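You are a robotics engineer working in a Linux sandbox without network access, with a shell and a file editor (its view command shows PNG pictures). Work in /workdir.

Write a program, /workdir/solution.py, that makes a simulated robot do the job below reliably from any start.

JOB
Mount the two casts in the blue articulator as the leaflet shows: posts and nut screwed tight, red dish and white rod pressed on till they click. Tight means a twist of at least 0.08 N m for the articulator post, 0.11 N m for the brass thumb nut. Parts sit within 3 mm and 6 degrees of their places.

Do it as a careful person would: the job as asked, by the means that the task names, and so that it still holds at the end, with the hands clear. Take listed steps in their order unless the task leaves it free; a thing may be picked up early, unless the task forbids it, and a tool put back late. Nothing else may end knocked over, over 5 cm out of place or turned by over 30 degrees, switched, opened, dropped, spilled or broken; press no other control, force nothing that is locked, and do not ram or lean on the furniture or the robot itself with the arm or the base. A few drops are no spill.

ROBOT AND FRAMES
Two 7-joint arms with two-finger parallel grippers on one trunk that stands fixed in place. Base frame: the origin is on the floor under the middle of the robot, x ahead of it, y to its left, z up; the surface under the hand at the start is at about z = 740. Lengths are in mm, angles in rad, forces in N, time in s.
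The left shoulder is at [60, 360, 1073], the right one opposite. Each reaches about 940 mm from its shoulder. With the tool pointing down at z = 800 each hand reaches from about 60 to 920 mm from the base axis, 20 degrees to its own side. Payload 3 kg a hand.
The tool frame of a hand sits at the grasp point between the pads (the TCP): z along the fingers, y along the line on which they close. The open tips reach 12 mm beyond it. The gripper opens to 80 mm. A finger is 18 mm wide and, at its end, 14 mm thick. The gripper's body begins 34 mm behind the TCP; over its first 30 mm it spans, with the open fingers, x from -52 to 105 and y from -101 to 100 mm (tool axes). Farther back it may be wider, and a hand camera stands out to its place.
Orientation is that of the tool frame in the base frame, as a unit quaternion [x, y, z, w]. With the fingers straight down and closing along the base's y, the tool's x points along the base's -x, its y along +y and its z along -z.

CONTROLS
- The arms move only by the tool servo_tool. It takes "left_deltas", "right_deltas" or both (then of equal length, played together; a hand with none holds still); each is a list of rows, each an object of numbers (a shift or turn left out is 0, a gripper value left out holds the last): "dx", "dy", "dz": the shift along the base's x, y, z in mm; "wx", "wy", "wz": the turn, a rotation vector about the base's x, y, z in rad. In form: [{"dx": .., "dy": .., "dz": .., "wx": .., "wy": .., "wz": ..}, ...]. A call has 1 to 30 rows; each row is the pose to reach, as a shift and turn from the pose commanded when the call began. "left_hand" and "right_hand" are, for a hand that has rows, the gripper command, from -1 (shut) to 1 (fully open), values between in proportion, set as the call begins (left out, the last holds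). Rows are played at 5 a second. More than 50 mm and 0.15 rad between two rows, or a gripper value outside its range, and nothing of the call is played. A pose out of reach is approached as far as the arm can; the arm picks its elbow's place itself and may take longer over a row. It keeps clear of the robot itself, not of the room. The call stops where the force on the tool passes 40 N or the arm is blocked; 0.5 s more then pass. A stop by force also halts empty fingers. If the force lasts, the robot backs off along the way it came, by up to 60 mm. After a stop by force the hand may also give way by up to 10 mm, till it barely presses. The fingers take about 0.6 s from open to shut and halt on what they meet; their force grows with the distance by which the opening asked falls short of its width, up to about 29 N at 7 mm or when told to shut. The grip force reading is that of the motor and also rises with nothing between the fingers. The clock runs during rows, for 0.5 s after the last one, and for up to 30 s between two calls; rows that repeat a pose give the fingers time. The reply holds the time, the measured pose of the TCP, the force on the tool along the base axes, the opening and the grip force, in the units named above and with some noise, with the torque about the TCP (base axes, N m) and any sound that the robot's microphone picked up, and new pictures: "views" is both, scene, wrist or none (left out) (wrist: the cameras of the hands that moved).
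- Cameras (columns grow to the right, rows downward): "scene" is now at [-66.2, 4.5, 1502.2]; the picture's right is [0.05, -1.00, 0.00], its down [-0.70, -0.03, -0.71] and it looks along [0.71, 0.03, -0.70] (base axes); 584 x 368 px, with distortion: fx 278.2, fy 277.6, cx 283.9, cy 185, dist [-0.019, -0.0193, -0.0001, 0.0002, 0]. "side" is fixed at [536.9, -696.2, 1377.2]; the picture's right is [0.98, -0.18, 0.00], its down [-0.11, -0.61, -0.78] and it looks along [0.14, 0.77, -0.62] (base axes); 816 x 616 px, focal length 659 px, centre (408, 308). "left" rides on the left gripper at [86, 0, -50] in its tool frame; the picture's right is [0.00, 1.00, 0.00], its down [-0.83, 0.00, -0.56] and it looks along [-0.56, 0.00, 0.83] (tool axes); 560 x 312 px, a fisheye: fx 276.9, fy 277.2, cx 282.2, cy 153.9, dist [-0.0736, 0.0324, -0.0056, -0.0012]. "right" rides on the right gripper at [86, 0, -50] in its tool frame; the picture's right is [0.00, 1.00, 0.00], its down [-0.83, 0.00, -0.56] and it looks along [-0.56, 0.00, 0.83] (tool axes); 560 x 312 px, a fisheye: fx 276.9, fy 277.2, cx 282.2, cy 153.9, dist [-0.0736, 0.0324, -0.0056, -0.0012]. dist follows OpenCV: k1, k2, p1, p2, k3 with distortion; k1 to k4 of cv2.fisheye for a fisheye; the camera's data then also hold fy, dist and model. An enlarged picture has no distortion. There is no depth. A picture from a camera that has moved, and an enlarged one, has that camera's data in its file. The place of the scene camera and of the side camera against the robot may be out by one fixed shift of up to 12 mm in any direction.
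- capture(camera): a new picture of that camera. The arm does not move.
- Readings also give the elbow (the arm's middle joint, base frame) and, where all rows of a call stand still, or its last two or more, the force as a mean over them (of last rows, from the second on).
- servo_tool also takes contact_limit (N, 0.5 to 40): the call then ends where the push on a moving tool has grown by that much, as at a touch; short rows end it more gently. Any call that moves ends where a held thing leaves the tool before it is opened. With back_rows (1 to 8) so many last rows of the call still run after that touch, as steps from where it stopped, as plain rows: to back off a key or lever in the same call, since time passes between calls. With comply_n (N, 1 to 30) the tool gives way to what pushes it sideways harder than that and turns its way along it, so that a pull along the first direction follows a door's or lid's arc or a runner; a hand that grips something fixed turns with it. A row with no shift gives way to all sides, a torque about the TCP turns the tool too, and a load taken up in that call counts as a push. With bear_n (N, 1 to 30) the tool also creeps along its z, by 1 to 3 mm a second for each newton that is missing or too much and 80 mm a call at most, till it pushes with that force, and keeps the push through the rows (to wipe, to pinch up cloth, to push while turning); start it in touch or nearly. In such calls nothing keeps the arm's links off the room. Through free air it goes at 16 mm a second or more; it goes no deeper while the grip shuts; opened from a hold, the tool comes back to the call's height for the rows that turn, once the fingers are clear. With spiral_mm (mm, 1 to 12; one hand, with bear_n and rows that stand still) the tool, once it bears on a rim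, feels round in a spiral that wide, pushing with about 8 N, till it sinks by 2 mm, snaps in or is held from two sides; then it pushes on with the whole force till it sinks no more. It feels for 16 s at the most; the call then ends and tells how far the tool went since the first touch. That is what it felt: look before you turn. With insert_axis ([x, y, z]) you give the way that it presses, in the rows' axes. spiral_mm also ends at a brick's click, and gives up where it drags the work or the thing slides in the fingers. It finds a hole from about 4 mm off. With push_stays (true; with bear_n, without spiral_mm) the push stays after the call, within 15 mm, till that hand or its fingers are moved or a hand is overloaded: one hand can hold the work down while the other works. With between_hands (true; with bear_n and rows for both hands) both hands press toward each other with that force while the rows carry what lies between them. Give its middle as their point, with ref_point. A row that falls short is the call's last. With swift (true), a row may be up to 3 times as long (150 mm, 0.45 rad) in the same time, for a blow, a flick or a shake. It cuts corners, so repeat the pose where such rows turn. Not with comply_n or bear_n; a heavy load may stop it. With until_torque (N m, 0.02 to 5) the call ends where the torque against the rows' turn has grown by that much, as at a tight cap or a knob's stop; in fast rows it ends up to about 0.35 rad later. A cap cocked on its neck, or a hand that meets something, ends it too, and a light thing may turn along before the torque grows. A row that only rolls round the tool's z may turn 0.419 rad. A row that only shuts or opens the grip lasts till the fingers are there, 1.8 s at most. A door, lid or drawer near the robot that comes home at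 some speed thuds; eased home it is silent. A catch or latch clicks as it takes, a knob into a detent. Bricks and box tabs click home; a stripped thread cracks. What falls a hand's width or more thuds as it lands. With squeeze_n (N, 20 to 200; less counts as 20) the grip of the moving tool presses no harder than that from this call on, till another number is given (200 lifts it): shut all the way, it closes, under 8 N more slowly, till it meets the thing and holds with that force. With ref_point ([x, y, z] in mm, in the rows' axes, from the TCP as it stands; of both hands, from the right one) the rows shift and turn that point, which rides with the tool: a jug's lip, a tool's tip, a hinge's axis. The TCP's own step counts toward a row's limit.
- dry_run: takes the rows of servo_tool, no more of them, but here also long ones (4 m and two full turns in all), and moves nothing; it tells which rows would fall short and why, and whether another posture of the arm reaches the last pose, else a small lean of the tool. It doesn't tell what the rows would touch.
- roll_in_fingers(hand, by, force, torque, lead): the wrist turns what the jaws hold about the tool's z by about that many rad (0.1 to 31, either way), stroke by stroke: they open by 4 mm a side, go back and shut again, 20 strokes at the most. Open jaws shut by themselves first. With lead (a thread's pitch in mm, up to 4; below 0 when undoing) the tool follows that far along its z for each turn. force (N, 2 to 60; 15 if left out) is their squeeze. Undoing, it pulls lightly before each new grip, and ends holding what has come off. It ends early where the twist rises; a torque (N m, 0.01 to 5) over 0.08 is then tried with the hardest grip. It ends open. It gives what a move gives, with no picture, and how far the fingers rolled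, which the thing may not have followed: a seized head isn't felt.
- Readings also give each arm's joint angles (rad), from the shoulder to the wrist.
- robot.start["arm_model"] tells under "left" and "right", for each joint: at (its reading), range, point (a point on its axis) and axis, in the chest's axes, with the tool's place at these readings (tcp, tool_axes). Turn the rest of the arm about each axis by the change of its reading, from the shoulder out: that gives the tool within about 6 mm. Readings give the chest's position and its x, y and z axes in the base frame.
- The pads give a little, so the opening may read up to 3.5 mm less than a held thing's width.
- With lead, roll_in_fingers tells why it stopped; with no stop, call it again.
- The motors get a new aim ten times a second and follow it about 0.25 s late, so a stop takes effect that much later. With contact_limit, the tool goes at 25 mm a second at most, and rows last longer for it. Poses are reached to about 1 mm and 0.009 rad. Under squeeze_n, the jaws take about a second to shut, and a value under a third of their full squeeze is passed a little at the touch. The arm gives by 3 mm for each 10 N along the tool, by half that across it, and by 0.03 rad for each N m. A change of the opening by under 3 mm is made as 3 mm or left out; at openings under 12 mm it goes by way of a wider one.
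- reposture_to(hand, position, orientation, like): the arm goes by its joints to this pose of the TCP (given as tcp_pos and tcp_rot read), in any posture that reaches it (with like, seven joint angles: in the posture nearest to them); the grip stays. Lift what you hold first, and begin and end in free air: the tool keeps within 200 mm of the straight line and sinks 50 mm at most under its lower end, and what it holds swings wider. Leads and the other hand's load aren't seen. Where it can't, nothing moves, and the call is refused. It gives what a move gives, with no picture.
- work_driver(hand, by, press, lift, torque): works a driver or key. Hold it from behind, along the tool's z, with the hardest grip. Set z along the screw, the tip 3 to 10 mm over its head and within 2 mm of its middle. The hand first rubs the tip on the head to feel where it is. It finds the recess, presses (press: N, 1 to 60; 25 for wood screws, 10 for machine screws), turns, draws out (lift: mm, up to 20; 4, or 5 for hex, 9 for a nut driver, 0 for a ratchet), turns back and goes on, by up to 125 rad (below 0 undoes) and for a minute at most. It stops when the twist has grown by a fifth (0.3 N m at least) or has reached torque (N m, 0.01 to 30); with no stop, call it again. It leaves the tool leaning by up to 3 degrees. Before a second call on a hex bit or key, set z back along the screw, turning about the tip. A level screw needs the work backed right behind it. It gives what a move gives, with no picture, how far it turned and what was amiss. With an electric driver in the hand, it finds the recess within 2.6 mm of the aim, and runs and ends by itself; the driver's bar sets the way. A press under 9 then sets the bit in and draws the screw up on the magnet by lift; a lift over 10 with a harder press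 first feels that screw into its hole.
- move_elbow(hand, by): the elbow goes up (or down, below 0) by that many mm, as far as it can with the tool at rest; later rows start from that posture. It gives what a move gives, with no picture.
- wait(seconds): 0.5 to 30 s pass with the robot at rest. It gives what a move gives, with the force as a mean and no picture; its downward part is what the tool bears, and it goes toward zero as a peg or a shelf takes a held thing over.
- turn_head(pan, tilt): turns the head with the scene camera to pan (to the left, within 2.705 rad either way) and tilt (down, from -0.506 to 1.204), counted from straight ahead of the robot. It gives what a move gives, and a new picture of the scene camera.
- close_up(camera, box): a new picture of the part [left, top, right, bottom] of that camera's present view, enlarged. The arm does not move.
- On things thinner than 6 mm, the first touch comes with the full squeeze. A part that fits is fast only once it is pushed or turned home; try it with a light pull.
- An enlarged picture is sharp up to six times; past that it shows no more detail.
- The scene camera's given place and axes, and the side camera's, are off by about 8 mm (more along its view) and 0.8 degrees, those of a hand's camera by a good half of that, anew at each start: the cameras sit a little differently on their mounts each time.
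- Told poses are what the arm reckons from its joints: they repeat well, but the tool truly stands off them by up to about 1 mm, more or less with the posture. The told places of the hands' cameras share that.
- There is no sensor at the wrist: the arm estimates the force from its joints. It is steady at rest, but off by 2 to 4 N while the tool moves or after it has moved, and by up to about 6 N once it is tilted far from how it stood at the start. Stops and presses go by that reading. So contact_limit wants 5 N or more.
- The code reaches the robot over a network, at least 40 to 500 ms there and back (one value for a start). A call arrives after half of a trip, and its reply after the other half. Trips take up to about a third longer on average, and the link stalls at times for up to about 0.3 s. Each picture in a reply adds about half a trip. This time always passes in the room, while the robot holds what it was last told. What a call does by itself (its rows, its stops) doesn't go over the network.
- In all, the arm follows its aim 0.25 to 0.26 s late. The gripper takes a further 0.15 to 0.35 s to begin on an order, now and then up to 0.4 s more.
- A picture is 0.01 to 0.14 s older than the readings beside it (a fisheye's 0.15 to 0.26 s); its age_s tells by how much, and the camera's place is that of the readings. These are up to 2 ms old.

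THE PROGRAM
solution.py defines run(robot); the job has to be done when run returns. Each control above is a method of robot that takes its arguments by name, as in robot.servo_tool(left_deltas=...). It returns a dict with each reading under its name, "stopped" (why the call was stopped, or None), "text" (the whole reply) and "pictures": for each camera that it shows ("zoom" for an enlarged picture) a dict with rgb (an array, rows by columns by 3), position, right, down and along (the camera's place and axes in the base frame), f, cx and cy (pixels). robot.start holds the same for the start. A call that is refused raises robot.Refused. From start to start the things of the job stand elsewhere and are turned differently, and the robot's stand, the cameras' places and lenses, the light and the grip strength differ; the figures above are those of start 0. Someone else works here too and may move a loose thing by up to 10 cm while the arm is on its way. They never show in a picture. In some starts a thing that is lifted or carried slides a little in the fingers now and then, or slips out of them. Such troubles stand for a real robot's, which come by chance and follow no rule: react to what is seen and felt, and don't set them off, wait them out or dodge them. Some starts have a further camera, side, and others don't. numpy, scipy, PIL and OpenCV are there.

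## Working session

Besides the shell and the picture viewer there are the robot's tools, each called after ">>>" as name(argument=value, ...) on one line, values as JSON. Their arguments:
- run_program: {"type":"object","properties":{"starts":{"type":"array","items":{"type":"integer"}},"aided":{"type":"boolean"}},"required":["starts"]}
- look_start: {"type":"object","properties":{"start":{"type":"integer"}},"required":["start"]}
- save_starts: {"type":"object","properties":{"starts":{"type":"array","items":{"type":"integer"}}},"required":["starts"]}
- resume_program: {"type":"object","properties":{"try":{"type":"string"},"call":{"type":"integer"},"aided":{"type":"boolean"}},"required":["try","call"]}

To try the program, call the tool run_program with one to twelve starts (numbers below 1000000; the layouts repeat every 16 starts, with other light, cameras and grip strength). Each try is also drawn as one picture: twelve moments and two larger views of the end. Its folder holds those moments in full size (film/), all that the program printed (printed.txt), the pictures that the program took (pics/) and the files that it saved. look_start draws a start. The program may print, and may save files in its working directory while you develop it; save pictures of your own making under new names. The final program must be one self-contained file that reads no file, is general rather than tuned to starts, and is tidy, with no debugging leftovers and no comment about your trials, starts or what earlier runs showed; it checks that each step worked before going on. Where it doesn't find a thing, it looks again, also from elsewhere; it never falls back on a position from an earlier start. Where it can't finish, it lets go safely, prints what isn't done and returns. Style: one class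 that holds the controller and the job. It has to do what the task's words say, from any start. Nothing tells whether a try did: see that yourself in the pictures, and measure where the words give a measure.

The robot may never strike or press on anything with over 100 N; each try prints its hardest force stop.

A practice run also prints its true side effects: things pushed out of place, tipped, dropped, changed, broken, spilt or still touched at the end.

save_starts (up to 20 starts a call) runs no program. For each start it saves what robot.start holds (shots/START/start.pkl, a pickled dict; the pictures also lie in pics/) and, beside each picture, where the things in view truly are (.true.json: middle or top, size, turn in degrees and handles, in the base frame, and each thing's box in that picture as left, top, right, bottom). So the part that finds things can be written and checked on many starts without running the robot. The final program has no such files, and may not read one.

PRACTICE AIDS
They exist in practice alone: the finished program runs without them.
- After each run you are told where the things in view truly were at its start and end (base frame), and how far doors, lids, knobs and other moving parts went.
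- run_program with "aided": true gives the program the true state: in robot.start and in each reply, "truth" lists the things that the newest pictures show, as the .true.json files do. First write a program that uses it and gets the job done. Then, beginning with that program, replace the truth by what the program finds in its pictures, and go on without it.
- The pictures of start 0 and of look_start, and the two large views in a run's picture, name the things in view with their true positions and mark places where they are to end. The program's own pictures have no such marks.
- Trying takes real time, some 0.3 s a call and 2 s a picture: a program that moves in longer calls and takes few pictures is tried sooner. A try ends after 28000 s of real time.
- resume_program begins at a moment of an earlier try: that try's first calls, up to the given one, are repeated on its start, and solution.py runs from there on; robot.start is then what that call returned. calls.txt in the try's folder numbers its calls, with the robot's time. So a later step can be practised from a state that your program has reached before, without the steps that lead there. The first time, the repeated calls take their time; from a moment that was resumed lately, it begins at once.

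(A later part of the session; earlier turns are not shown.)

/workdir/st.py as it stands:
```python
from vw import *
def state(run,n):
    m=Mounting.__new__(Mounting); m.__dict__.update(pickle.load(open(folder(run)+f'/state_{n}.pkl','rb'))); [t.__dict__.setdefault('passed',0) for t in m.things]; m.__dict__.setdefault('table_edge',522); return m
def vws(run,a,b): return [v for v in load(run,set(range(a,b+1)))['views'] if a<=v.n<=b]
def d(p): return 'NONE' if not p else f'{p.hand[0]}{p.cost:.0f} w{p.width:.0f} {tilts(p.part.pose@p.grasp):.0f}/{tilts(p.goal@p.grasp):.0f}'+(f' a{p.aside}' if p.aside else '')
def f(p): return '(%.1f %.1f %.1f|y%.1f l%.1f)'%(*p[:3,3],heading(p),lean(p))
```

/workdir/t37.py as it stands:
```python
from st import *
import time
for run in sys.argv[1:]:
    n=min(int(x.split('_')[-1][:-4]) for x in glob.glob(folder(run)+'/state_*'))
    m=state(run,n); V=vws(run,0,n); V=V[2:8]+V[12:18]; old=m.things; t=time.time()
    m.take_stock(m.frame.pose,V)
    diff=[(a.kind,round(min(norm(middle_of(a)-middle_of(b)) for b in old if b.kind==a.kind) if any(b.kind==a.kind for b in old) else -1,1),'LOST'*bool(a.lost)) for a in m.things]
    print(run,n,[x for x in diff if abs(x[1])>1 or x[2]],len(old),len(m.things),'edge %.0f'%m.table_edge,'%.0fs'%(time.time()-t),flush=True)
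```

```bash
cd /workdir && cat src/job.py
```

```text
# ---------------------------------------------------------------- the controller and the job

ROW_KEYS = ("dx", "dy", "dz", "wx", "wy", "wz")
SURVEY_ORDER = ("bow", "orange plate", "bite record", "dish", "lower cast", "upper cast", "black plate", "nut",
                "post", "post", "guide pin", "rod", "cast board")
SEEN, SURE = 0.24, 0.36
ATTEMPTS = 12

# Raised where something went otherwise than planned, so that the step is begun anew.
Setback = RuntimeError


def headroom(kind):
    return 55 if kind == "guide pin" else 32


class Mounting:
    """Drives the two arms through the leaflet's steps."""

    def __init__(self, robot):
        self.robot = robot
        self.state = dict(robot.start)
        self.fisheyes = {hand: robot.capture(camera=hand)["pictures"][hand] for hand in SIDES}
        self.lenses = {name: Record(mount=np.eye(4), gain=np.ones(3)) for name in (*SIDES, "scene")}
        self.at_work = set()
        self.load = None
        self.things = []
        self.mounted = {}
        self.fast = set()
        self.clicked = self.frame_is_near = False
        self.setbacks = Counter()
        self.clutter = np.zeros((0, 3))
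        self.area = self.wood = self.table_edge = None
        self.assembly_views = defaultdict(list)

    # ------------------------------------------------------------ what is known

    @property
    def frame(self):
        return self.mounted["frame"]

    def others(self, *left_out):
        left_out += (self.load.part,) if self.load else ()
        return [one for one in self.things if not one.lost and not any(one is other for other in left_out)]

    def world(self, *left_out):
        return surroundings(self.others(*left_out), self.clutter)

    def load_of(self, hand):
        return self.load if self.load and self.load.hand == hand else None

    def load_pose(self):
        return self.tool(self.load.hand) @ self.load.held

    def scenery(self, *left_out):
        return [(MODELS[one.kind], one.pose) for one in self.others(*left_out)]

    def loose(self, kind=None):
        return [one for one in self.things if not one.step and one.kind in GRIPS and kind in (None, one.kind)]

    def seat(self, one):
        """Where a step's part belongs, going by the part that it goes on. One that settles by itself
        is drawn halfway toward the frame's line, so that the stack stays straight."""
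        nominal = seats(self.frame.pose)[one.base]
        off = inv(nominal) @ self.mounted[one.base].pose
        share = 0.5 if one.depth < 6 else 1.0
        return nominal @ pose((*share * off[:2, 3], 0)) @ spin(share * heading(off)) @ one.place

    def shift(self, part, where):
        """Gives a mounted part a new pose, and takes along all that is on it."""
        moved, part.pose = where @ inv(part.pose), where
        for name, other in self.mounted.items():
            if name != "frame" and STEP_NAMED[name].base == part.step:
                self.shift(other, moved @ other.pose)

    def unmount(self, one):
        """Takes a step for undone, and all that build on it."""
        self.mounted.pop(one.name).step = None
        self.fast.discard(one.name)
        for other in STEPS:
            if other.base == one.name and other.name in self.mounted:
                self.mounted[other.name].lost = True
                self.unmount(other)

    def undone(self):
        return [one for one in STEPS if one.name not in (self.fast if one.twist or one.click else self.mounted)]

    # ------------------------------------------------------------ moving

    def note(self, reply):
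        self.state.update(reply)
        self.clicked |= any(line.startswith("heard") and "snap" in line for line in reply["text"].splitlines())
        return reply

    def tool(self, hand):
        return pose(self.state[hand + "_tcp_pos"], Rotation.from_quat(self.state[hand + "_tcp_rot"]).as_matrix())

    def opening(self, hand):
        return self.state[hand + "_gripper_width"]

    def play(self, hand, poses, **options):
        """Sends the tool through the poses. Returns why it stopped early, or None."""
        base = self.tool(hand)
        for first in range(0, len(poses), 30):
            chunk = poses[first:first + 30]
            moves = [np.r_[p[:3, 3] - base[:3, 3], rotvec(p @ inv(base))] for p in chunk]
            rows = [dict(zip(ROW_KEYS, move.tolist())) for move in moves]
            stopped = self.note(self.robot.servo_tool(**{hand + "_deltas": rows}, **options))["stopped"]
            if stopped:
                break
            base = chunk[-1]
        if self.load_of(hand) and (self.opening(hand) < self.load.width - 2.5 or "left the tool" in (stopped or "")):
            self.catch_up()
        return stopped

    def catch_up(self):
        """The held part has slipped: gives it up for lost, or finds how it hangs in the fingers now."""
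        load, part = self.load, self.load.part
        part.pose, self.load = self.load_pose(), None
        self.play(load.hand, [self.tool(load.hand)] * 6)
        if self.opening(load.hand) < 3:
            part.lost = True
            raise Setback(f"the {part.kind} slipped out of the fingers")
        self.load, load.width = load, self.opening(load.hand)
        self.weigh_up()
        raise Setback(f"the {part.kind} slid in the fingers")

    def glide(self, hand, *goals, pace=35, **options):
        poses = [self.tool(hand)]
        for goal in goals:
            leg = stations(hand, poses[-1], goal, pace)
            poses += leg[:-1] + [goal] * (2 if len(leg) > 2 else 1)
        return self.play(hand, poses[1:] + poses[-1:] * (len(leg) <= 2), **options)

    def miss(self, hand, goal):
        """How far the tool is off a pose, counting a degree as a millimetre."""
        tool = self.tool(hand)
        return max(norm(tool[:3, 3] - goal[:3, 3]), norm(rotvec(tool @ inv(goal))) / DEG)

    def travel(self, hand, goal, opening=None, alone=True):
        """Moves through free air, clear of all known things. To be alone, it parks the other hand first."""
        other, world, load = OTHER[hand], self.world(), self.load_of(hand)
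        if other in self.at_work and alone:
            self.park(other)
        if other in self.at_work:
            held = [carry(self.load_pose(), MODELS[self.load.kind].coarse)] if self.load_of(other) else []
            world.points = np.concatenate([world.points, hand_cloud(self.tool(other), self.opening(other)), *held])
        self.at_work.add(hand)
        joints = self.state[hand + "_joint angles"]
        if max(abs(joints[0]), abs(joints[2])) > 1.8:
            self.untangle(hand)
        options = {} if opening is None else {hand + "_hand": float(opening / 40 - 1)}
        stops = route(world, hand, self.tool(hand), goal, max(self.opening(hand), opening or 0), load)
        stopped = self.glide(hand, *stops, pace=25 if load else 38, **options)
        if not stopped and self.miss(hand, goal) > 2:
            stopped = self.glide(hand, goal)
        if stopped or self.miss(hand, goal) > 4:
            self.untangle(hand)
            raise Setback(f"the {hand} arm didn't get there ({stopped or 'out of reach'})")

    def untangle(self, hand):
        """Rises, and takes an easy posture there."""
        tool = self.tool(hand)
        self.glide(hand, raised(tool, max(TABLE + 300 - tool[2, 3], 0)))
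        self.reposture(hand, within_reach(hand, pose((max(tool[0, 3], 620), tool[1, 3], TABLE + 330)) @ DOWN))

    def reposture(self, hand, tool):
        place, turn = tool[:3, 3].tolist(), Rotation.from_matrix(tool[:3, :3]).as_quat().tolist()
        self.note(self.robot.reposture_to(hand=hand, position=place, orientation=turn, like=EASY_JOINTS))

    def park(self, hand):
        self.travel(hand, parking(hand), alone=False)
        self.at_work.discard(hand)

    def creep(self, hand, goal, limit=7.0):
        """Moves straight and ever more slowly to a pose, and stops at a touch. Returns how far it stayed short."""
        start = self.tool(hand)
        length = norm(goal[:3, 3] - start[:3, 3])
        left = [0.0, 0.0]
        while left[0] < length:
            left.insert(0, left[0] + np.clip(0.25 * left[0], 1.3, 5))
        turn = rotvec(start @ inv(goal))
        way = [nudge(goal, np.r_[start[:3, 3] - goal[:3, 3], turn] * rest / max(length, 1e-3)) for rest in left[1:]]
        self.play(hand, way, contact_limit=limit)
        return float((goal[:3, 3] - self.tool(hand)[:3, 3]) @ unit(goal[:3, 3] - start[:3, 3]))

    def set_fingers(self, hand, width):
        self.play(hand, [self.tool(hand)], **{hand + "_hand": float(np.clip(width / 40 - 1, -1, 1))})

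    # ------------------------------------------------------------ looking

    def shoot(self, hand, point, radius):
        """An enlarged picture of what lies within a radius of a point."""
        lens = self.lenses[hand]
        local = carry(inv(self.tool(hand) @ CAMERA @ lens.mount), point)
        half = np.clip(radius * norm(local) / local[2] ** 2, 0.17, 0.75)
        box = fisheye_box(self.fisheyes[hand], local[:2] / local[2], half)
        view = make_view(self.robot.close_up(camera=hand, box=box)["pictures"]["zoom"], lens, self.opening(hand))
        view.carried = [(MODELS[self.load.kind], self.load_pose())] if self.load else []
        return view

    def look(self, hand, part, radius, earlier=(), toward=None, slope=30):
        """Takes a picture of a part from a free place that sees it well, and otherwise than the earlier views."""
        here = self.tool(hand)
        tool = plan_look(hand, part, radius, earlier, [here, here if toward is None else toward], slope,
                         self.world(), self.scenery(part), self.load)
        if tool is None:
            raise Setback(f"found no place to look at the {part.kind} from")
        self.travel(hand, tool)
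        return self.shoot(hand, middle_of(part), radius)

    def nearer_hand(self, part):
        return min(SIDES, key=lambda hand: norm(part.pose[:3, 3] - shoulder(hand)) - 60 * (hand in self.at_work))

    def find_frame(self):
        """The frame's rough place, from the head's camera."""
        area = np.array([(300, -700), (1200, 700)])
        for pan, tilt in ((0, 0.78), (0.5, 0.78), (-0.5, 0.78), (0, 1.0)):
            height, width = self.note(self.robot.turn_head(pan=pan, tilt=tilt))["pictures"]["scene"]["rgb"].shape[:2]
            box = [int(v) for v in (0.25 * width, 0.25 * height, 0.75 * width, 0.75 * height)]
            view = make_view(self.robot.close_up(camera="scene", box=box)["pictures"]["zoom"], self.lenses["scene"])
            found = find("frame", [view], area, [])
            if found and found.score > 0.15:
                return found.pose
        raise Setback("the blue frame isn't in sight")

    def sweep(self, hand, middle):
        """Pictures from above of one side of the table."""
        views = []
        for aside in (420, 290, 160, 30):
            point = np.array([middle[0] - 50, middle[1] + aside * SIDES[hand], TABLE])
            self.travel(hand, within_reach(hand, vantage(point, 340, 0, 10)))
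            views.append(self.shoot(hand, point, 225))
        return views

    def survey(self):
        """Finds the frame, calibrates the hand cameras on it, and finds the other things."""
        for hand in SIDES:
            self.reposture(hand, parking(hand))
        where = self.find_frame()
        views = []
        for hand in SIDES:
            fingers = []
            for width in (30, 80):
                self.set_fingers(hand, width)
                fingers.append(self.shoot(hand, self.tool(hand)[:3, 3], width / 2 + 18))
            self.lenses[hand].gain = white_balance(fingers[-1])
            above = self.sweep(hand, where[:3, 3])
            found = find("frame", above, square(where[:3, 3], 150), [])
            if not found or found.score < 0.1:
                raise Setback("the blue frame isn't where it seemed to be")
            around = []
            for azimuth, slope in ((25, 35), (-35, 50), (-70, 20), (-130, 25)):
                point = found.pose[:3, 3] + 15 * UP
                self.travel(hand, within_reach(hand, vantage(point, 300, azimuth * SIDES[hand], slope)))
                around.append(self.shoot(hand, point, 135))
            where, score = calibrate(self.lenses[hand], found.pose, around + above[2:], fingers)
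            if score < 0.35:
                raise Setback(f"the {hand} camera couldn't be calibrated")
            views += above + around[:2]
        self.take_stock(where, views)

    def take_stock(self, frame, views):
        self.things = [thing("frame", pose((*frame[:2, 3], TABLE)) @ spin(heading(frame)))]
        self.things[0].step, self.mounted["frame"] = "frame", self.things[0]
        self.area = np.array([frame[:2, 3] - (300, 600), frame[:2, 3] + (260, 600)])
        for kind in SURVEY_ORDER:
            found = find_any_way(kind, views, self.area + [(20, 80), (-60, -80)], self.scenery())
            if kind not in BOARDS or found.score > 0.2:
                self.things.append(thing(kind, found.pose if found.score else frame))
                self.things[-1].lost = kind not in BOARDS and found.score < SEEN
        pin = self.loose("guide pin")[0]
        if not pin.lost and lean(pin.pose) < 10:
            holder = pose((*pin.pose[:2, 3], TABLE + 8))
            starts = [holder @ spin(yaw) @ inv(pose(PIN_HOLDER)) for yaw in range(0, 360, 6)]
            self.things.append(thing("parts board", best_fit("parts board", starts, views, self.scenery()).pose))
        self.wood, covered = bare_table(views, self.area)
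        self.table_edge = self.area[0, 0] + GRID * np.median(self.wood[self.wood.any(1)].argmax(1))
        covered &= ~footprints(self.others(), self.area, covered.shape, 12)
        self.clutter = clutter_points(views, covered, self.area, frame[0, 3] + 125)
        self.wood |= footprints(self.others(), self.area, covered.shape, 10)
        world = self.world()
        for part in self.loose():
            part.pose = settled(part.kind, part.pose, world)

    def spot(self, part, views, area):
        """The best fit of a part in an area, however it lies: on the table or on the articulator."""
        scenery, kinds = self.scenery(part), [part.kind] + ["fallen pin"] * (part.kind == "guide pin")
        area = np.maximum(area, [(self.table_edge - 40, -np.inf), (self.table_edge + 40, -np.inf)])
        fits = [find_any_way(kind, views, area, scenery, (0, 8), 0.42) for kind in kinds]
        around = square(self.frame.pose[:3, 3], 105)
        around = np.array([np.maximum(area[0], around[0]), np.minimum(area[1], around[1])])
        if part is not self.frame and likeliest(fits).score < 0.42 and (around[1] - around[0]).min() > 40:
            broad = [one for one in self.mounted.values() if one.kind not in SLENDER]
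            top = max(one.pose[2, 3] + MODELS[one.kind].high[2] for one in broad)
            floors = np.arange(14, top - TABLE + 6, 8)
            fits += [find_any_way(kind, views, around, scenery, floors, 0.42) for kind in kinds]
< truncated lines 298-541 >
... 0)
            self.assembly_views.clear()
            part.lost = True
            if self.creep(plan.hand, plan.start) < 3:
                self.creep(plan.hand, plan.end, 6)
                self.glide(plan.hand, pose(3 * unit(plan.start[:3, 3] - plan.end[:3, 3])) @ self.tool(plan.hand))
            self.glide(plan.hand, self.tool(plan.hand) @ pose((0, 0, -STAND_OFF)), pace=9)
        return bool(plan)

    def make_way(self, part):
        """For a part that no hand can bring to its seat: gets it to a better place, or else a neighbour away."""
        def distance(other):
            return norm(middle_of(other) - middle_of(part))

        if plan_lift(part, self.world()) and (self.relay(part) or self.carry_off(part)):
            return True
        movable = [other for other in sorted(self.loose(), key=distance)
                   if other is not part and distance(other) < 160 and plan_lift(other, self.world())]
        return (any(plan_lift(part, self.world(other)) and self.relay(other) for other in movable)
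                or self.shove(part) or any(self.relay(other) for other in movable))

    def rehearsal(self, one, part):
        """The other things as they will stand when it is a step's turn."""
        places, things = seats(self.frame.pose), self.others(part)
        for earlier in STEPS[:STEPS.index(one)]:
            if earlier.name not in self.mounted:
                taken = next((other for other in things if other.kind == earlier.kind and not other.step), None)
                ghost = thing(earlier.kind, places[earlier.name])
                ghost.step = earlier.name
                things = [other for other in things if other is not taken] + [ghost]
        return things

    # ------------------------------------------------------------ the steps

    def draw_frame_near(self):
        """Slides the frame toward the robot by its front peg, till the screws are within reach from above."""
        if self.frame.lost:
            self.find_frame_again()
        assembly = self.mounted.values()
        taken = footprints(self.others(*assembly), self.area, self.wood.shape, 5)
        room = ndimage.binary_erosion(self.wood, iterations=6) & ~taken
        distance = plan_pull(self.frame.pose, self.world(*assembly), room, self.area)

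        def planner(hands, near=None):
            goal = self.frame.pose @ pose((-distance, 0, 0))
            return plan_carry(self.frame, [goal], self.world(), self.world(*assembly), hands, near=near)

        plan = distance > 15 and planner(tuple(SIDES))
        if plan:
            plan = self.reach_for(plan, lambda hand, near: planner((hand,), near))
            self.take(plan)
            self.load = None
            self.glide(plan.hand, pose(plan.goal[:3, 3] - self.frame.pose[:3, 3]) @ self.tool(plan.hand), pace=5)
            self.release(plan.hand)
            self.shift(self.frame, plan.goal)
            self.view_assembly(plan.hand, self.frame)
        self.frame_is_near = True

    def plan_step(self, one, part=None, hand=None, near=None):
        goals, hands = alike(one.kind, self.seat(one)), (hand,) if hand else tuple(SIDES)
        plans = [plan_carry(each, goals, self.world(), self.world(each), hands, near=near)
                 for each in ([part] if part else self.loose(one.kind))]
        return min(filter(None, plans), key=lambda plan: plan.cost, default=None)

    def aim(self, one, plan):
        """Hovers over the seat, and measures both it and the held part. Returns the tool pose that seats it."""
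        hand, model, base = plan.hand, MODELS[one.kind], self.mounted[one.base]
        turn = spin(heading(inv(self.seat(one)) @ plan.goal))
        for attempt in range(3):
            goal = self.seat(one) @ turn @ inv(self.load.held)
            if attempt == 0 or self.miss(hand, raised(goal, one.depth + HOVER)) > 25:
                self.travel(hand, raised(goal, one.depth + HOVER + 20))
            self.creep(hand, raised(goal, one.depth + HOVER), 8)
            bottom, top = self.seat(one)[:3, 3] + one.depth * UP, self.tool(hand)[:3, 3]
            view = self.shoot(hand, (bottom + top) / 2, max(model.radius, norm(top - bottom) / 2, 50) + 25)
            self.weigh_up(view)
            moved = self.follow_frame([view])
            if attempt == 0 and (moved or 0) > 3:
                self.view_assembly(hand, base)
                continue
            views = self.assembly_views[hand] + [view]
            self.follow_frame(views)
            if base is not self.frame:
                self.refit(base, views)
            better = self.seat(one) @ turn @ inv(self.load.held)
            if norm(better[:3, 3] - goal[:3, 3]) < 6 and norm(rotvec(better @ inv(goal))) < 4 * DEG:
                return better
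            if np.isinf(strain(hand, better) + hazard(self.world(), hand, raised(better, 1), self.load.width + 9)):
                raise Setback(f"the {one.name} has turned too far in the fingers")
        raise Setback(f"couldn't line the {one.name} up with its place")

    def insert(self, one, hand, goal):
        """Lowers the held part into its seat, feeling for it if it stops on the rim. Says whether it has engaged."""
        def height():
            return self.tool(hand)[2, 3] - goal[2, 3]

        hover = raised(goal, one.depth + HOVER / 2)
        for _ in range(2):
            if self.miss(hand, hover) > 0.4:
                self.glide(hand, hover, pace=8)
        self.assembly_views.clear()
        first = max(one.proud - 20, 0) - 2
        self.creep(hand, raised(goal, first), 6)
        for _ in range(2):
            if height() > one.proud:
                self.play(hand, [self.tool(hand)] * 3, bear_n=8, spiral_mm=3.5, insert_axis=[0, 0, -1])
                self.creep(hand, raised(self.tool(hand), min(first - height(), -1)), 5.5)
        if 0 < first and height() <= one.proud:
            self.creep(hand, raised(self.tool(hand), -1 - height()), 5.5)
        return height() <= one.proud

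    def push(self, hand, depth, force):
        """Presses straight down till it holds firm."""
        start = self.tool(hand)
        self.play(hand, [raised(start, -z) for z in np.linspace(0, depth + force / 3, 21)[1:]], contact_limit=force)
        self.glide(hand, raised(self.tool(hand), 3), pace=2)

    def straighten(self, one, hand):
        """With the guide pin held in its bush, brings the bow's nose back over the middle of the dish."""
        across = self.frame.pose[:3, 1]
        off = (seats(self.frame.pose)[one.name] - self.seat(one))[:3, 3] @ across
        if abs(off) > 0.8:
            self.glide(hand, pose(across * np.clip(1.2 * off, -3.5, 3.5) + UP) @ self.tool(hand), pace=1)

    def fetch(self, one):
        """Gets a step's part into a hand that can put it on its seat. Returns that hand's plan."""
        plan = self.plan_step(one)
        if not plan:
            for part in self.loose(one.kind):
                self.inspect(part)
            plan = self.plan_step(one)
        if not plan:
            for part in self.loose(one.kind):
                plan = plan or self.hand_over(one, part)
            if plan:
                return plan
            if any(self.make_way(part) for part in self.loose(one.kind)):
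                raise Setback("a part had to be moved first")
            for part in self.loose(one.kind):
                part.lost = True
            raise Setback("found no way to take it")
        if not self.assembly_views[plan.hand]:
            if one.base == "frame":
                self.view_assembly(plan.hand, self.frame)
            else:
                self.check(STEP_NAMED[one.base], plan.hand)
        plan = self.reach_for(plan, lambda hand, near: self.plan_step(one, plan.part, hand, near))
        self.take(plan)
        self.lift(plan.hand)
        return plan

    def place(self, one):
        """Takes a step's part and puts it on its seat."""
        for part in self.loose():
            if part.lost:
                self.search(part)
        for part in self.loose(one.kind):
            if self.sits(one, part.pose):
                return self.mount(one, part, self.nearer_hand(part))
        plan = self.fetch(one)
        self.clicked = False
        for _ in range(3):
            goal = self.aim(one, plan)
            if self.insert(one, plan.hand, goal) or one.depth < 6:
                break
            self.glide(plan.hand, raised(goal, one.depth + HOVER), pace=6)
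            self.view_assembly(plan.hand, self.mounted[one.base])
        else:
            raise Setback(f"the {one.name} didn't go on")
        if one.click and not self.clicked:
            self.push(plan.hand, self.tool(plan.hand)[2, 3] - goal[2, 3], 29)
        if one.click and self.clicked:
            self.fast.add(one.name)
        if one.kind == "guide pin" and self.tool(plan.hand)[2, 3] < goal[2, 3] + 6:
            self.straighten(one, plan.hand)
        self.let_go()
        if one.kind == "guide pin":
            plan.part.pose = self.seat(one)
        self.mount(one, plan.part, plan.hand, [self.shoot(plan.hand, middle_of(plan.part), 110)])

    def mount(self, one, part, hand, views=()):
        part.step, self.mounted[one.name] = one.name, part
        self.check(one, hand, views)

    def sits(self, one, where):
        """Whether a step's part at this pose is in its place, or engaged there if it is still to be made fast."""
        off, middle = inv(self.seat(one)) @ where, MODELS[one.kind].middle * UP
        highest = one.proud if (one.twist or one.click) and one.name not in self.fast else 2.8
        return (norm((carry(off, middle) - middle)[:2]) < 2.9 and -4 < off[2, 3] < highest
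                and lean(off) < 5.5 and abs(askew(one.kind, off)) < 5)

    def check(self, one, hand, views=()):
        """Looks whether a step's part sits in its place, and again if in doubt. Returns how high over it."""
        part = self.mounted[one.name]
        for count in (2, 4):
            views = self.view_assembly(hand, part, views, count)
            if one.base == "bow":
                self.refit(self.mounted["bow"], views)
            found = likeliest(judged(part.kind, start, views, self.scenery(part), (5, 3, 2, 1.5), leeway_of(4, 3, 4, 6))
                              for start in (part.pose, self.seat(one)))
            if found.score > 0.15 and self.sits(one, found.pose):
                off = inv(self.seat(one)) @ found.pose
                part.pose = found.pose @ spin(askew(one.kind, off) - heading(off))
                return off[2, 3]
        part.pose, part.lost = found.pose, found.score < SEEN
        self.unmount(one)
        raise Setback(f"the {one.name} doesn't sit in its place")

    def screw(self, one):
        """Turns a step's part down from straight above till it is tight."""
        part = self.mounted[one.name]
        hand = plan_screwing(one.kind, self.seat(one), self.world(part))[1]
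        if not self.assembly_views[hand]:
            self.check(one, hand)
        height, width = SCREW_GRIP[one.kind]
        seat = self.seat(one)[:3, 3]
        proud = np.clip(part.pose[2, 3] - seat[2], 0, 6)
        tool = upright_tool(hand, np.r_[(seat + middle_of(part))[:2] / 2, seat[2] + height + proud])
        self.travel(hand, raised(tool, STAND_OFF), width + 12)
        self.assembly_views.clear()
        tight = 0
        if self.creep(hand, tool) < 3:
            if self.miss(hand, tool) > 0.5:
                self.glide(hand, tool)
            for _ in range(7):
                reply = self.note(self.robot.roll_in_fingers(hand=hand, by=25, force=20, torque=one.twist, lead=1))
                tight += "rose to the torque" in reply["text"]
                if tight == 2 or reply["stopped"] and "rose to the torque" not in reply["text"]:
                    break
        self.set_fingers(hand, width + 12)
        self.glide(hand, raised(self.tool(hand), STAND_OFF), pace=9)
        if self.check(one, hand) > 2.5 or tight < 2:
            raise Setback(f"the {one.name} isn't tight")
        self.fast.add(one.name)

    def press(self, one):
        """Presses a step's part home with the tips of the shut fingers."""
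        part = self.mounted[one.name]
        top = carry(part.pose, (0, 0, MODELS[one.kind].high[2])) + 12 * UP
        world = nearby(self.world(part), top, 200)
        ways = [(hand, upright_tool(hand, top, roll)) for hand in SIDES for roll in range(-120, 121, 30)]
        hand, tool = min(ways, key=lambda way: strain(*way) + hazard(world, *way, 0))
        self.travel(hand, raised(tool, 20), 0)
        self.assembly_views.clear()
        self.clicked = False
        for force in (26, 32, 35):
            if not self.clicked:
                self.creep(hand, raised(tool, -7))
                self.push(hand, max(part.pose[2, 3] - self.seat(one)[2, 3], 0), force)
                self.glide(hand, raised(tool, 6), pace=4)
        self.glide(hand, raised(tool, STAND_OFF), pace=9)
        if self.check(one, hand) > 1.2 and not self.clicked:
            raise Setback(f"the {one.name} hasn't clicked")
        self.fast.add(one.name)

    def carry_out(self, one):
        if not self.frame_is_near:
            self.draw_frame_near()
        if one.name not in self.mounted:
            self.place(one)
        if one.twist and one.name not in self.fast:
            self.screw(one)
        if one.click and one.name not in self.fast:
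            self.press(one)

    def free_hand(self, back=True):
        """Puts down whatever is held: back where it was, or on a free spot."""
        if self.load:
            load, world = self.load, self.world()
            places = [load.origin] if back and load.origin[2, 3] < TABLE + 15 else []
            spots = self.spots_for(load.part, world, [load.hand])
            self.set_down(plan_rest(load, self.tool(load.hand), world, spots, places))

    def attempt(self, name, action):
        """Tries to do something. Says whether it came to its end."""
        try:
            self.free_hand()
            action()
            return True
        except (Setback, self.robot.Refused, ValueError, cv2.error) as trouble:
            print(f"{name}: {trouble}")
            self.setbacks[name] += 1
            self.assembly_views.clear()
            return False

    def persist(self, name, action):
        return any(self.attempt(name, action) for _ in range(ATTEMPTS))

    def run(self):
        if self.persist("survey", self.survey):
            while self.undone() and self.setbacks[self.undone()[0].name] < ATTEMPTS:
                one = self.undone()[0]
                self.attempt(one.name, lambda: self.carry_out(one))
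        self.persist("hands", lambda: [self.park(hand) for hand in list(self.at_work)])
        left = ", ".join(one.name for one in self.undone())
        print(f"Not done: {left}." if left else "The casts are mounted.")


def run(robot):
    Mounting(robot).run()
```

```bash
cd /workdir && sed -n 296,545p src/job.py
```

```text
            floors = np.arange(14, top - TABLE + 6, 8)
            fits += [find_any_way(kind, views, around, scenery, floors, 0.42) for kind in kinds]
        return likeliest(fits)

    def measure(self, part, views):
        """Fits a loose part anew to views of its place. It has to be there in the last of them, too."""
        scenery, model = self.scenery(part), MODELS[part.kind]
        area = square(middle_of(part), model.radius + 20)
        best = likeliest([judged(part.kind, part.pose, views, scenery, (6, 4, 2.5, 1.5), leeway_of(5, 4, 8, 10)),
                          find(part.kind, views, area, scenery)])
        if best.score < 0.33:
            best = likeliest([best, self.spot(part, views, area)])
        last = judged(part.kind, best.pose, views[-1:], scenery, (1.5,), leeway_of(1, 1, 1, 1))
        if best.score < SEEN or last.score < 0.55 * best.score:
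            part.lost = True
            raise Setback(f"the {part.kind} isn't where it was")
        part.pose = settled(part.kind, best.pose, self.world(part))

    def inspect(self, part):
        """Measures a loose part anew from close by."""
        hand, views = self.nearer_hand(part), []
        for _ in range(3):
            views.append(self.look(hand, part, MODELS[part.kind].radius + 45, views))
        self.notice_moves(self.shoot(hand, middle_of(part), 200))
        self.measure(part, views)

    def notice_moves(self, view):
        """Looks for any loose part whose place a view shows empty."""
        for part in self.loose():
            before, shown = part.pose, next(tints(MODELS[part.kind], part.pose, view, self.scenery(part)))
            if len(shown) > 70 and shown.mean() < 0.07:
                self.search(part)
                if norm(part.pose[:3, 3] - before[:3, 3]) > 10:
                    raise Setback(f"the {part.kind} has been moved")

    def search(self, part):
        """Looks for a part that isn't where it was: first around that place, then all over the table."""
        part.lost = True
        middle = middle_of(part)
        middle[0] = max(middle[0], self.table_edge + 100)
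        around = thing("dish", pose((*middle[:2], TABLE + 25)))
        hand, views = self.nearer_hand(around), []
        for _ in range(3):
            views.append(self.look(hand, around, 190, views, slope=15))
        found = self.spot(part, views, square(middle, 210))
        if found.score < SURE:
            for hand in SIDES:
                views += self.sweep(hand, self.area.mean(0))
            for _ in range(3):
                views.append(self.look(self.nearer_hand(self.frame), self.frame, 130, views[11:], slope=50))
            found = likeliest([found, self.spot(part, views, self.area)])
        if found.score < SEEN - 0.06:
            raise Setback(f"the {part.kind} isn't in sight")
        part.pose, part.lost = settled(part.kind, found.pose, self.world()), False

    def follow_frame(self, views):
        """Fits the frame anew and takes all that is on it along. Returns how far it moved, or None if it is gone."""
        scenery = self.scenery(self.frame)
        found = judged("frame", self.frame.pose, views, scenery, (8, 4, 2, 1.5), leeway_of(8, 0.7, 0.1, 5))
        if found.score < SEEN - 0.04:
            return None
        ends = [(-70, 0, 0), (70, 0, 0)]
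        before = carry(self.frame.pose, ends)
        self.shift(self.frame, pose(found.pose[:3, 3]) @ spin(heading(found.pose)))
        return np.linalg.norm(carry(self.frame.pose, ends) - before, axis=1).max()

    def refit(self, part, views):
        """Fits a mounted part anew, close to where it was. Says whether it was seen there."""
        found = judged(part.kind, part.pose, views, self.scenery(part), (3, 2, 1.5, 1), leeway_of(1.5, 0.7, 0.5, 2))
        if found.score > 0.15:
            self.shift(part, found.pose)
        return found.score > 0.15

    def view_assembly(self, hand, part, views=(), count=2):
        """Fresh views of a mounted part, to which the frame is fitted."""
        views = list(views)
        while len(views) < count:
            views.append(self.look(hand, part, 110, views, slope=45))
        if self.follow_frame(views) is None:
            if count < 4:
                return self.view_assembly(hand, self.frame, views, 4)
            self.find_frame_again()
        self.assembly_views[hand] = views
        return views

    def find_frame_again(self):
        before = self.frame.pose
        try:
            self.search(self.frame)
        finally:
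            found, self.frame.pose, self.frame.lost = self.frame.pose, before, False
        self.shift(self.frame, found)
        self.frame_is_near = "red dish" in self.mounted
        raise Setback("the frame has moved")

    # ------------------------------------------------------------ handling

    def reach_for(self, plan, planner):
        """Looks at a plan's part from close by, and has it planned again for that hand. Ends over the part."""
        part, hand, model = plan.part, plan.hand, MODELS[plan.part.kind]
        views = []
        for _ in range(3):
            over = part.pose @ plan.grasp @ pose((0, plan.aside, -STAND_OFF))
            if not views:
                views.append(self.look(hand, part, model.radius + 35, [Record(eye=(over @ CAMERA)[:3, 3])], over))
                self.notice_moves(self.shoot(hand, middle_of(part), 200))
            self.travel(hand, over, plan.opening)
            views.append(self.shoot(hand, middle_of(part), model.radius + 20))
            self.measure(part, views)
            plan = planner(hand, self.tool(hand))
            if not plan:
                raise Setback("found no way to take it")
            if self.miss(hand, part.pose @ plan.grasp @ pose((0, plan.aside, -STAND_OFF))) < 9:
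                return plan
        raise Setback(f"couldn't make out how the {part.kind} lies")

    def take(self, plan):
        """From over a part: goes down, pinches it and checks the grip."""
        hand, part = plan.hand, plan.part
        tool = part.pose @ plan.grasp @ pose((0, plan.aside, 0))
        self.glide(hand, tool @ pose((0, 0, -STAND_OFF)), **{hand + "_hand": float(plan.opening / 40 - 1)})
        short = self.creep(hand, tool)
        if short < 3.5:
            if self.state["stopped"]:
                self.glide(hand, self.tool(hand) @ pose((0, 0, -1)))
            elif self.miss(hand, tool) > 0.6:
                self.glide(hand, tool)
            self.set_fingers(hand, 0)
        if short >= 3.5 or not -4.5 < self.opening(hand) - plan.width < 3.5:
            part.failed.append(tool)
            self.set_fingers(hand, plan.opening)
            self.glide(hand, tool @ pose((0, 0, -STAND_OFF)), pace=10)
            raise Setback(f"the fingers didn't get hold of the {part.kind}")
        held = inv(self.tool(hand)) @ pose(tool[:3, 1] * plan.aside) @ part.pose
        self.load = Record(part=part, kind=part.kind, held=held, width=self.opening(hand), hand=hand,
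                           origin=part.pose, tried=[])

    def lift(self, hand):
        """Draws the held part off its peg or out of its holder."""
        where = self.load.part.pose
        way = (where[:3, 2] if lean(where) < 8 else UP) * headroom(self.load.kind)
        self.glide(hand, pose(way) @ self.tool(hand), pace=7)

    def weigh_up(self, view=None):
        """Fits the held part to a view; it may have slid or turned between the pads."""
        load, tool, model = self.load, self.tool(self.load.hand), MODELS[self.load.kind]
        view = view or self.shoot(load.hand, carry(self.load_pose(), model.middle), model.radius + 30)
        view.carried = []
        pivot = tool @ pose((0, 0, 2.5))
        down = unit(tool[:3, 1] * tool[2, 1] - UP)

        def rated(start, reaches, leeway):
            where, edges = fit(model, start, [view], (), reaches, leeway, pivot)
            return Record(pose=where, score=edges * (1 + agreement(model, where, [view], ())) / 2)

        best = rated(self.load_pose(), (2.5, 1.5, 1), np.r_[1, 0.7, 1, DEG, DEG, DEG])
        slides = [(slide, 0) for slide in (0, 8, 16, 24, 32)]
        slides += [(slide, turn) for slide in (0, 8) for turn in (14, -14, 28, -28, 45, -45)]
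        for slide, turn in slides:
            if turn == 0 or best.score < 0.26:
                start = pose(slide * down) @ pivot @ pitch(turn) @ inv(pivot) @ self.load_pose()
                slid = rated(start, (9, 6, 4, 2.5, 1.5, 1), np.r_[4, 0.7, 4, 1.5 * DEG, 8 * DEG, 2 * DEG])
                if slid.score > 1.12 * best.score + 0.02:
                    best = slid
        if best.score > 0.1:
            load.held = inv(tool) @ best.pose
        view.carried = [(model, self.load_pose())]

    def release(self, hand, back=STAND_OFF):
        """Opens the fingers a little and backs off along them."""
        self.set_fingers(hand, min(self.opening(hand) + 10, 80))
        self.glide(hand, self.tool(hand) @ pose((0, 0, -back)), pace=9)

    def let_go(self):
        load = self.load
        load.part.pose, self.load = self.load_pose(), None
        self.release(load.hand)

    def set_down(self, rest):
        """Puts the held part down on the table or a board."""
        hand = self.load.hand
        self.load.tried.append(rest)
        self.travel(hand, raised(rest @ inv(self.load.held), headroom(self.load.kind)))
        self.weigh_up()
        self.glide(hand, raised(rest @ inv(self.load.held), headroom(self.load.kind) - 6), pace=8)
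        self.creep(hand, raised(rest @ inv(self.load.held), -2.5), 5.5)
        self.let_go()

    def spots_for(self, part, world, hands, ghosts=()):
        room = flat_room(self.wood, self.area, self.others(part) + list(ghosts))
        return free_spots(room, self.area, world, part.kind, hands)

    def relay(self, part):
        """Moves a part to a free spot from which it can be taken well to its seat. Says whether it could."""
        one = next(one for one in STEPS if one.kind == part.kind and one.name not in self.mounted)
        later = self.rehearsal(one, part)
        after = surroundings(self.others(part) + [ghost for ghost in later if ghost.step], self.clutter)
        first = plan_relay(part, seats(self.frame.pose)[one.name], self.world(), after,
                           surroundings(later, self.clutter), self.spots_for(part, after, SIDES, later + [part]))
        if first:
            plan = self.reach_for(first, lambda hand, near:
                                  plan_carry(part, first.goals, self.world(), after, (hand,), near=near))
            self.take(plan)
            self.lift(plan.hand)
            self.set_down(plan.goal)
            part.pose = first.rest
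        return bool(first)

    def hand_over(self, one, part):
        """Turns a step's toppled part upright by passing it from hand to hand. Returns the taker's plan, or None."""
        def planner(hands, near=None):
            return plan_handover(part, alike(one.kind, self.seat(one)), self.world(), self.world(part), hands, near)

        plan = planner(tuple(SIDES)) if lean(part.pose) > 45 and part.passed < 3 else None
        if plan:
            plan = self.reach_for(plan, lambda hand, near: planner((hand,), near))
            self.take(plan)
            part.passed += 1
            self.lift(plan.hand)
            self.travel(plan.hand, plan.goal @ inv(self.load.held))
            ready = plan.goal @ plan.then.grasp @ pose((0, 0, -APART))
            self.travel(plan.then.hand, ready, plan.then.opening, alone=False)
            self.weigh_up()
            part.pose = self.load_pose()
            self.take(plan.then)
            self.release(plan.hand, APART)
            self.park(plan.hand)
            self.view_assembly(plan.then.hand, self.mounted[one.base])
        return plan and plan.then

    def carry_off(self, part):
        """Takes a part however it can be taken, and puts it on a free spot. Says whether it could."""
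        plan = plan_lift(part, self.world())
        if plan:
            plan = self.reach_for(plan, lambda hand, near: plan_lift(part, self.world(), (hand,), near))
            self.take(plan)
            self.lift(plan.hand)
            self.free_hand(back=False)
        return bool(plan)

    def shove(self, part):
        """Pushes a part out of a tight place with the tips of the shut fingers. Says whether it could."""
        table = ndimage.binary_fill_holes(self.wood | footprints(self.others(), self.area, self.wood.shape, 14))
        plan = plan_shove(part, self.world(), self.world(part), ndimage.binary_erosion(table, iterations=8), self.area)
        if plan:
            self.travel(plan.hand, plan.start @ pose((0, 0, -STAND_OFF)), 0)
            self.assembly_views.clear()
            part.lost = True
            if self.creep(plan.hand, plan.start) < 3:
                self.creep(plan.hand, plan.end, 6)
```

```bash
cd /workdir && nproc && (timeout 550 python t37.py 21:24 21:26 21:35 21:45 20:18 20:23 20:28 > r1.txt 2>&1 &) ; timeout 550 python t37.py 21:25 21:32 21:37 21:46 20:17 20:20 20:22 20:31 > r2.txt 2>&1; cat r1.txt r2.txt
```

```text
2
21:24 47 [] 15 15 edge 521 26s
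21:26 47 [] 15 15 edge 525 22s
21:35 47 [] 15 15 edge 572 15s
21:45 47 [] 15 15 edge 523 16s
20:18 47 [] 15 15 edge 525 23s
20:23 47 [] 15 15 edge 570 15s
21:25 47 [] 15 15 edge 522 14s
21:32 47 [] 15 15 edge 529 15s
21:37 47 [] 15 15 edge 522 22s
21:46 47 [] 15 15 edge 524 16s
20:17 47 [('nut', 1.2, '')] 15 15 edge 572 15s
20:20 47 [('dish', 1.2, '')] 15 15 edge 521 20s
20:22 47 [] 14 15 edge 526 15s
20:31 47 [('post', 1.6, '')] 15 15 edge 524 14s
```

```bash
cd /workdir && cat t36.py && timeout 400 python t36.py 2>&1 | tail -5; grep -n "def route" -B32 -A45 src/plan.py
```

```text
from st import *
import time
run='21:46'
D=load(run,set()); P=[v.drawn['guide pin'] for v in D['views'] if v.n==559][0]
print([v.n for v in D['views'] if v.n>412], f(P))
m=state(run,413); part=m.loose('guide pin')[0]
mid=carry(P,MODELS['guide pin'].middle)
for a,b,c in ((414,420,(591.7,-109.8)),(430,436,(709,-44)),(444,450,(710,-76)),(481,486,(532,-219)),(498,503,(600,-72)),(538,545,(450,54))):
    V=vws(run,a,b); t=time.time()
    r=m.spot(part,V,square(np.array(c),210))
    tr=judged('guide pin',P,V,m.scenery(part),(3,2,1.5),leeway_of(2,2,2,2))
    print([v.n for v in V],'%.2f'%r.score,f(r.pose),'err %.0f'%norm(carry(r.pose,MODELS['guide pin'].middle)-mid),'true %.2f/%.2f'%(tr.edges,tr.score),'%.0fs'%(time.time()-t))
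[431, 433, 435] 0.31 (712.4 -84.3 746.3|y4.3 l4.7) err 77 true 0.39/0.30 14s
[445, 447, 449] 0.44 (631.3 -133.8 751.7|y77.3 l83.1) err 2 true 0.58/0.47 5s
[482, 484, 486] 0.50 (631.5 -132.9 753.2|y66.2 l83.3) err 3 true 0.62/0.49 4s
[501, 503] 0.17 (623.5 52.1 738.2|y1.8 l5.0) err 140 true 0.58/0.44 11s
[539, 542, 545] 0.31 (705.0 -28.1 732.9|y161.0 l29.8) err 64 true 0.32/0.11 11s
419-        if cost[n] + 8 * hidden.mean() < best[0] and clearance(world, hand, tools[n], 80, load) > 22:
420-            best = (cost[n] + 8 * hidden.mean(), tools[n])
421-    return best[1]
422-
423-
424-def low_route(world, hand, start, goal, load):
425-    """Waypoints that carry a load as low as they can, rather round things than over them; None if there are none."""
426-    direct = np.array([start] + stations(hand, start, goal, 20))
427-    share = np.linspace(0, 1, len(direct))
428-    way = (goal - start)[:3, 3] * (1, 1, 0)
429-    span = max(norm(way), 100 * norm(rotvec(goal @ inv(start))))
430-    world = nearby(world, start[:3, 3] + way / 2, norm(way) / 2 + 380)
431-    ends = [clearance(world, hand, tool, load.width, load) for tool in (start, goal)]
432-    margins = np.clip(np.minimum(ends[0] + 0.25 * span * share, ends[1] + 0.25 * span * (1 - share)) - 1, 8, 15)
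433-    best = (np.inf, None)
434-    for bulge in (0, 0.15, -0.15, 0.3, -0.3, 0.45, -0.45):
435-        path = direct.copy()
436-        path[:, :3, 3] += np.outer(np.sin(np.pi * share), np.cross(UP, way) * bulge)
437-        path[1:-1, 2, 3] = direct[:, 2, 3].min()
438-        for tool, margin in zip(path, margins):
439-            while tool[2, 3] < TABLE + 400 and clearance(world, hand, tool, load.width, load) < margin:
440-                tool[2, 3] += 8
441-        heights = path[:, 2, 3].copy()
442-        heights[1:-1] = ndimage.maximum_filter1d(heights, 3)[1:-1]
443-        path[:, 2, 3] = np.minimum(np.maximum.accumulate(heights), np.maximum.accumulate(heights[::-1])[::-1])
444-        toward_edge = np.maximum(direct[:, 0, 3].min() - path[:, 0, 3], 0)
445-        detour = 0.12 * norm(way) * abs(bulge) + 1.5 * toward_edge.mean()
446-        cost = path[:, 2, 3].mean() + detour + strain(hand, path).max()
447-        best = min(best, (cost, list(path) + [goal]), key=lambda one: one[0])
448-    return best[1]
449-
450-
451:def route(world, hand, start, goal, opening, load=None):
452-    """Waypoints from start to goal that keep a hand and its load clear: straight, or up and over."""
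453-    def gap(a, b):
454-        local = nearby(world, (a[:3, 3] + b[:3, 3]) / 2, norm(a[:3, 3] - b[:3, 3]) / 2 + 300)
455-        return min(clearance(local, hand, tool, opening, load) for tool in stations(hand, a, b, 20))
456-
457-    low = load and low_route(world, hand, start, goal, load)
458-    if low:
459-        return low
460-    if gap(start, goal) > 18:
461-        return [goal]
462-    lowest = max(start[2, 3], goal[2, 3])
463-    for height in np.arange(lowest, max(lowest + 1, TABLE + 400), 20):
464-        high = [pose((0, 0, height - tool[2, 3])) @ tool for tool in (start, goal)]
465-        high = [tool if np.isfinite(strain(hand, tool)) else within_reach(hand, tool) for tool in high]
466-        if gap(*high) > 18:
467-            break
468-    return high + [goal]
```

```bash
cd /workdir && cat plain.py t42.py; ls runs | tail -20; grep -n "without_sheets" -B3 -A22 src/find.py | head -120
```

```text
from st import *
import json
def rebuild(run):
    d=folder(run)
    calls=[int(l.split()[0]) for l in open(d+'/calls.txt') if 'close_up' in l]
    files=sorted(glob.glob(d+'/pics/*_zoom.png'),key=lambda f:int(f.split('/')[-1].split('_')[0]))
    F=dict(zip(calls,files)); m=Mounting.__new__(Mounting); m.load=None; m.mounted={}; m.fast=set(); m.clutter=np.zeros((0,3))
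    m.lenses={h:Record(mount=np.eye(4),gain=np.ones(3)) for h in SIDES}
    def V(n,h,w=80):
        p=json.load(open(F[n][:-3]+'json')); p['rgb']=np.array(Image.open(F[n]).convert('RGB')); v=make_view(p,m.lenses[h],w); v.n=n; return v
    views=[]; where=None
    for i,h in enumerate(SIDES):
        c=calls[1+10*i:11+10*i]; fg=[V(c[0],h,30),V(c[1],h)]; m.lenses[h].gain=white_balance(fg[-1])
        above=[V(n,h) for n in c[2:6]]; around=[V(n,h) for n in c[6:]]
        fo=find('frame',above,square(np.array([760,30]),220),[])
        where,sc=calibrate(m.lenses[h],fo.pose,around+above[2:],fg); views+=above+around[:2]
    m.take_stock(where,views)
    return m,views,V
from plain import *
m,views,V=rebuild('23:62')
vs=[V(n,'right') for n in (67,69)]
print([ (v.eye) for v in vs]); fr=likeliest([find('frame',vs,square(np.array([680,27]),130),[])]); print(fr.score,f(fr.pose))
m.frame.pose=pose((*fr.pose[:2,3],740))@spin(heading(fr.pose))
v=V(83,'right',13.6); T=v.told@inv(CAMERA); seat=m.seat(STEPS[0]); print('tool',f(T@DOWN),'seat',f(seat))
part=min(m.loose('post'),key=lambda p:p.pose[0,3])
held=inv(T)@pose((*T[:2,3],T[2,3]-74)); held=inv(T)@raised(seat,22.5); print('grip height',inv(held)[:3,3])
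m.load=Record(part=part,kind='post',held=held,width=13.6,hand='right',origin=part.pose,tried=[])
m.tool=lambda h:T
m.weigh_up(v); print('after',f(m.load_pose()),inv(m.load.held)[:3,3])
w=m.world(); rest=plan_rest(m.load,T,w,m.spots_for(part,w,['right']),[part.pose]); print('rest',f(rest))
for p in route(w,'right',T,raised(rest@inv(m.load.held),32),13.6,m.load): print(p[:3,3].round(),round(clearance(w,'right',p,13.6,m.load)),end=' ')
im=draw(v,[('post',m.load_pose()),('frame',m.frame.pose)]); mont('m.png',[im],1,1)
021_start35
021_start37
021_start45
021_start46
022_start48
022_start49
022_start50
022_start51
022_start52
022_start53
022_start54
022_start55
023_start56
023_start57
023_start58
023_start59
023_start60
023_start61
023_start62
023_start63
36-    return np.array([middle[:2] - half, middle[:2] + half])
37-
38-
39:def without_sheets(tint, size):
40-    """A tint map less its patches that are over so many cells wide each way, such as sheets of paper."""
41-    filled = cv2.morphologyEx(tint, cv2.MORPH_CLOSE, np.ones((9, 9), np.uint8))
42-    sheets = cv2.morphologyEx(filled, cv2.MORPH_OPEN, np.ones((size | 1,) * 2, np.uint8))
43-    return np.maximum(tint - cv2.dilate(sheets, np.ones((9, 9), np.uint8)), 0)
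44-
45-
46-def stencil(points):
47-    """A filter that rewards the outline of the points being filled, and its surroundings being empty."""
48-    half = int(np.linalg.norm(points, axis=1).max() / GRID) + 7
49-    inside = np.zeros((2 * half + 1,) * 2, np.uint8)
50-    cells = np.rint(points / GRID).astype(int) + half
51-    inside[cells[:, 1], cells[:, 0]] = 1
52-    inside = cv2.morphologyEx(inside, cv2.MORPH_CLOSE, np.ones((3, 3), np.uint8))
53-    distance = cv2.distanceTransform(1 - inside, cv2.DIST_L2, 3)
54-    around = (distance > 2) & (distance <= 6)
55-    return (inside / inside.sum() - 0.7 * around / around.sum()).astype(np.float32)
56-
57-
58-def rests(kind, unusual):
59-    """How a part may lie, as (turn, height of its lowest point over the table)."""
60-    if kind == "frame" or kind in BOARDS:
61-        return [] if unusual else [(np.eye(4), 0.0)]
--
75-    @cache
76-    def tint_map(height):
77-        tint, cover = np.moveaxis(plan_views(views, colours, height, area).sum(0), -1, 0)
78:        return without_sheets(tint / np.maximum(cover, 1.2), int(2 * model.radius / GRID))
79-
80-    for rest, height in rests(kind, unusual):
81-        rest = pose((0, 0, TABLE + height - carry(rest, model.skin)[:, 2].min())) @ rest
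82-        points = carry(rest, model.tinted)
83-        middle = points.mean(0)
84-        period = PERIOD[kind] if lean(rest) % 180 < 1 else 360
85-        turns = int(np.ceil(period * DEG * model.radius / (24 if unusual else 16))) if period else 1
86-        found = []
87-        for yaw in np.arange(turns) * period / turns:
88-            turned = spin(yaw) @ pose(-middle * (1, 1, 0))
89-            shape = stencil(carry(turned, points)[:, :2])
90-            maps = [tint_map(4 * round((middle[2] + floor) / 4)) for floor in floors]
91-            matches = np.array([cv2.filter2D(each, -1, shape, borderType=cv2.BORDER_REPLICATE) for each in maps])
92-            match = matches.max(0)
93-            for _ in range(max(4, 20 // turns)):
94-                _, best, _, cell = cv2.minMaxLoc(match)
95-                if best > 0.12:
96-                    floor = floors[matches[:, cell[1], cell[0]].argmax()]
97-                    found.append((best, pose(np.r_[area[0] + np.array(cell) * GRID, floor]) @ turned @ rest))
98-                cv2.circle(match, cell, 12, 0, -1)
99-        yield [guess for _, guess in sorted(found, key=lambda one: -one[0])]
100-
```

```bash
cd /workdir && timeout 400 python t36.py 2>&1 | head -2; sed -n 70,110p runs/023_start62/calls.txt; cat runs/023_start62/printed.txt; ls runs/023_start62 runs/023_start62/film
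```

```text
[415, 417, 420, 424, 426, 428, 429, 431, 433, 435, 438, 440, 442, 443, 445, 447, 449, 452, 454, 456, 458, 461, 463, 465, 467, 469, 471, 473, 475, 477, 479, 480, 482, 484, 486, 488, 490, 492, 493, 497, 501, 503, 505, 508, 510, 512, 514, 517, 519, 521, 523, 525, 527, 529, 532, 534, 536, 537, 539, 542, 545, 549, 551, 553, 554, 556, 557, 559, 567, 577, 579, 582, 589, 591] (630.9 -133.1 749.8|y-113.3 l82.9)
[415, 417, 420] 0.41 (631.3 -133.5 750.2|y68.8 l83.0) err 0 true 0.55/0.44 13s
70 160.4 s servo_tool
71 160.8 s close_up
72 161.4 s close_up
73 167.9 s servo_tool
74 168.3 s close_up
75 170.7 s servo_tool
76 174.8 s servo_tool
77 176.1 s servo_tool
78 177.8 s servo_tool
79 179.9 s servo_tool
80 183.6 s servo_tool
81 185.9 s servo_tool
82 188.0 s servo_tool
83 188.4 s close_up
84 192.6 s servo_tool
85 194.5 s servo_tool
86 196.5 s reposture_to
87 203.9 s servo_tool
88 204.3 s close_up
89 207.1 s servo_tool
90 208.4 s servo_tool
91 209.7 s servo_tool
92 211.0 s servo_tool
93 216.5 s servo_tool
94 216.9 s close_up
95 221.6 s servo_tool
96 222.1 s close_up
97 226.8 s servo_tool
98 227.2 s close_up
99 231.2 s servo_tool
100 231.5 s close_up
101 234.8 s servo_tool
102 235.1 s close_up
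103 241.2 s servo_tool
104 241.6 s close_up
105 246.2 s servo_tool
106 246.5 s close_up
107 253.0 s servo_tool
108 257.2 s servo_tool
109 257.6 s close_up
110 258.2 s close_up
left post: the post slid in the fingers
left post: the right arm didn't get there (stopped in row 11 (right hand): the force on the tool passed its limit at 52 N (the readings are from after the stop); the commanded pose is now the measured one)
left post: the frame has moved
left post: the nut has been moved
left post: the post has been moved
left post: the rod has been moved
left post: the post has been moved
left post: the post slipped out of the fingers
left post: the guide pin has been moved
red dish: the dish isn't where it was
red dish: the fingers didn't get hold of the dish
red dish: the fingers didn't get hold of the dish
red dish: the fingers didn't get hold of the dish
red dish: the fingers didn't get hold of the dish
orange plate: the orange plate slid in the fingers
The casts are mounted.
runs/023_start62:
calls.txt
film
film.png
pics
printed.txt
solution.py

runs/023_start62/film:
00_0s.png
01_33s.png
02_104s.png
03_161s.png
04_263s.png
05_385s.png
06_603s.png
07_971s.png
08_1203s.png
09_1404s.png
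10_1776s.png
11_2044s.png
```

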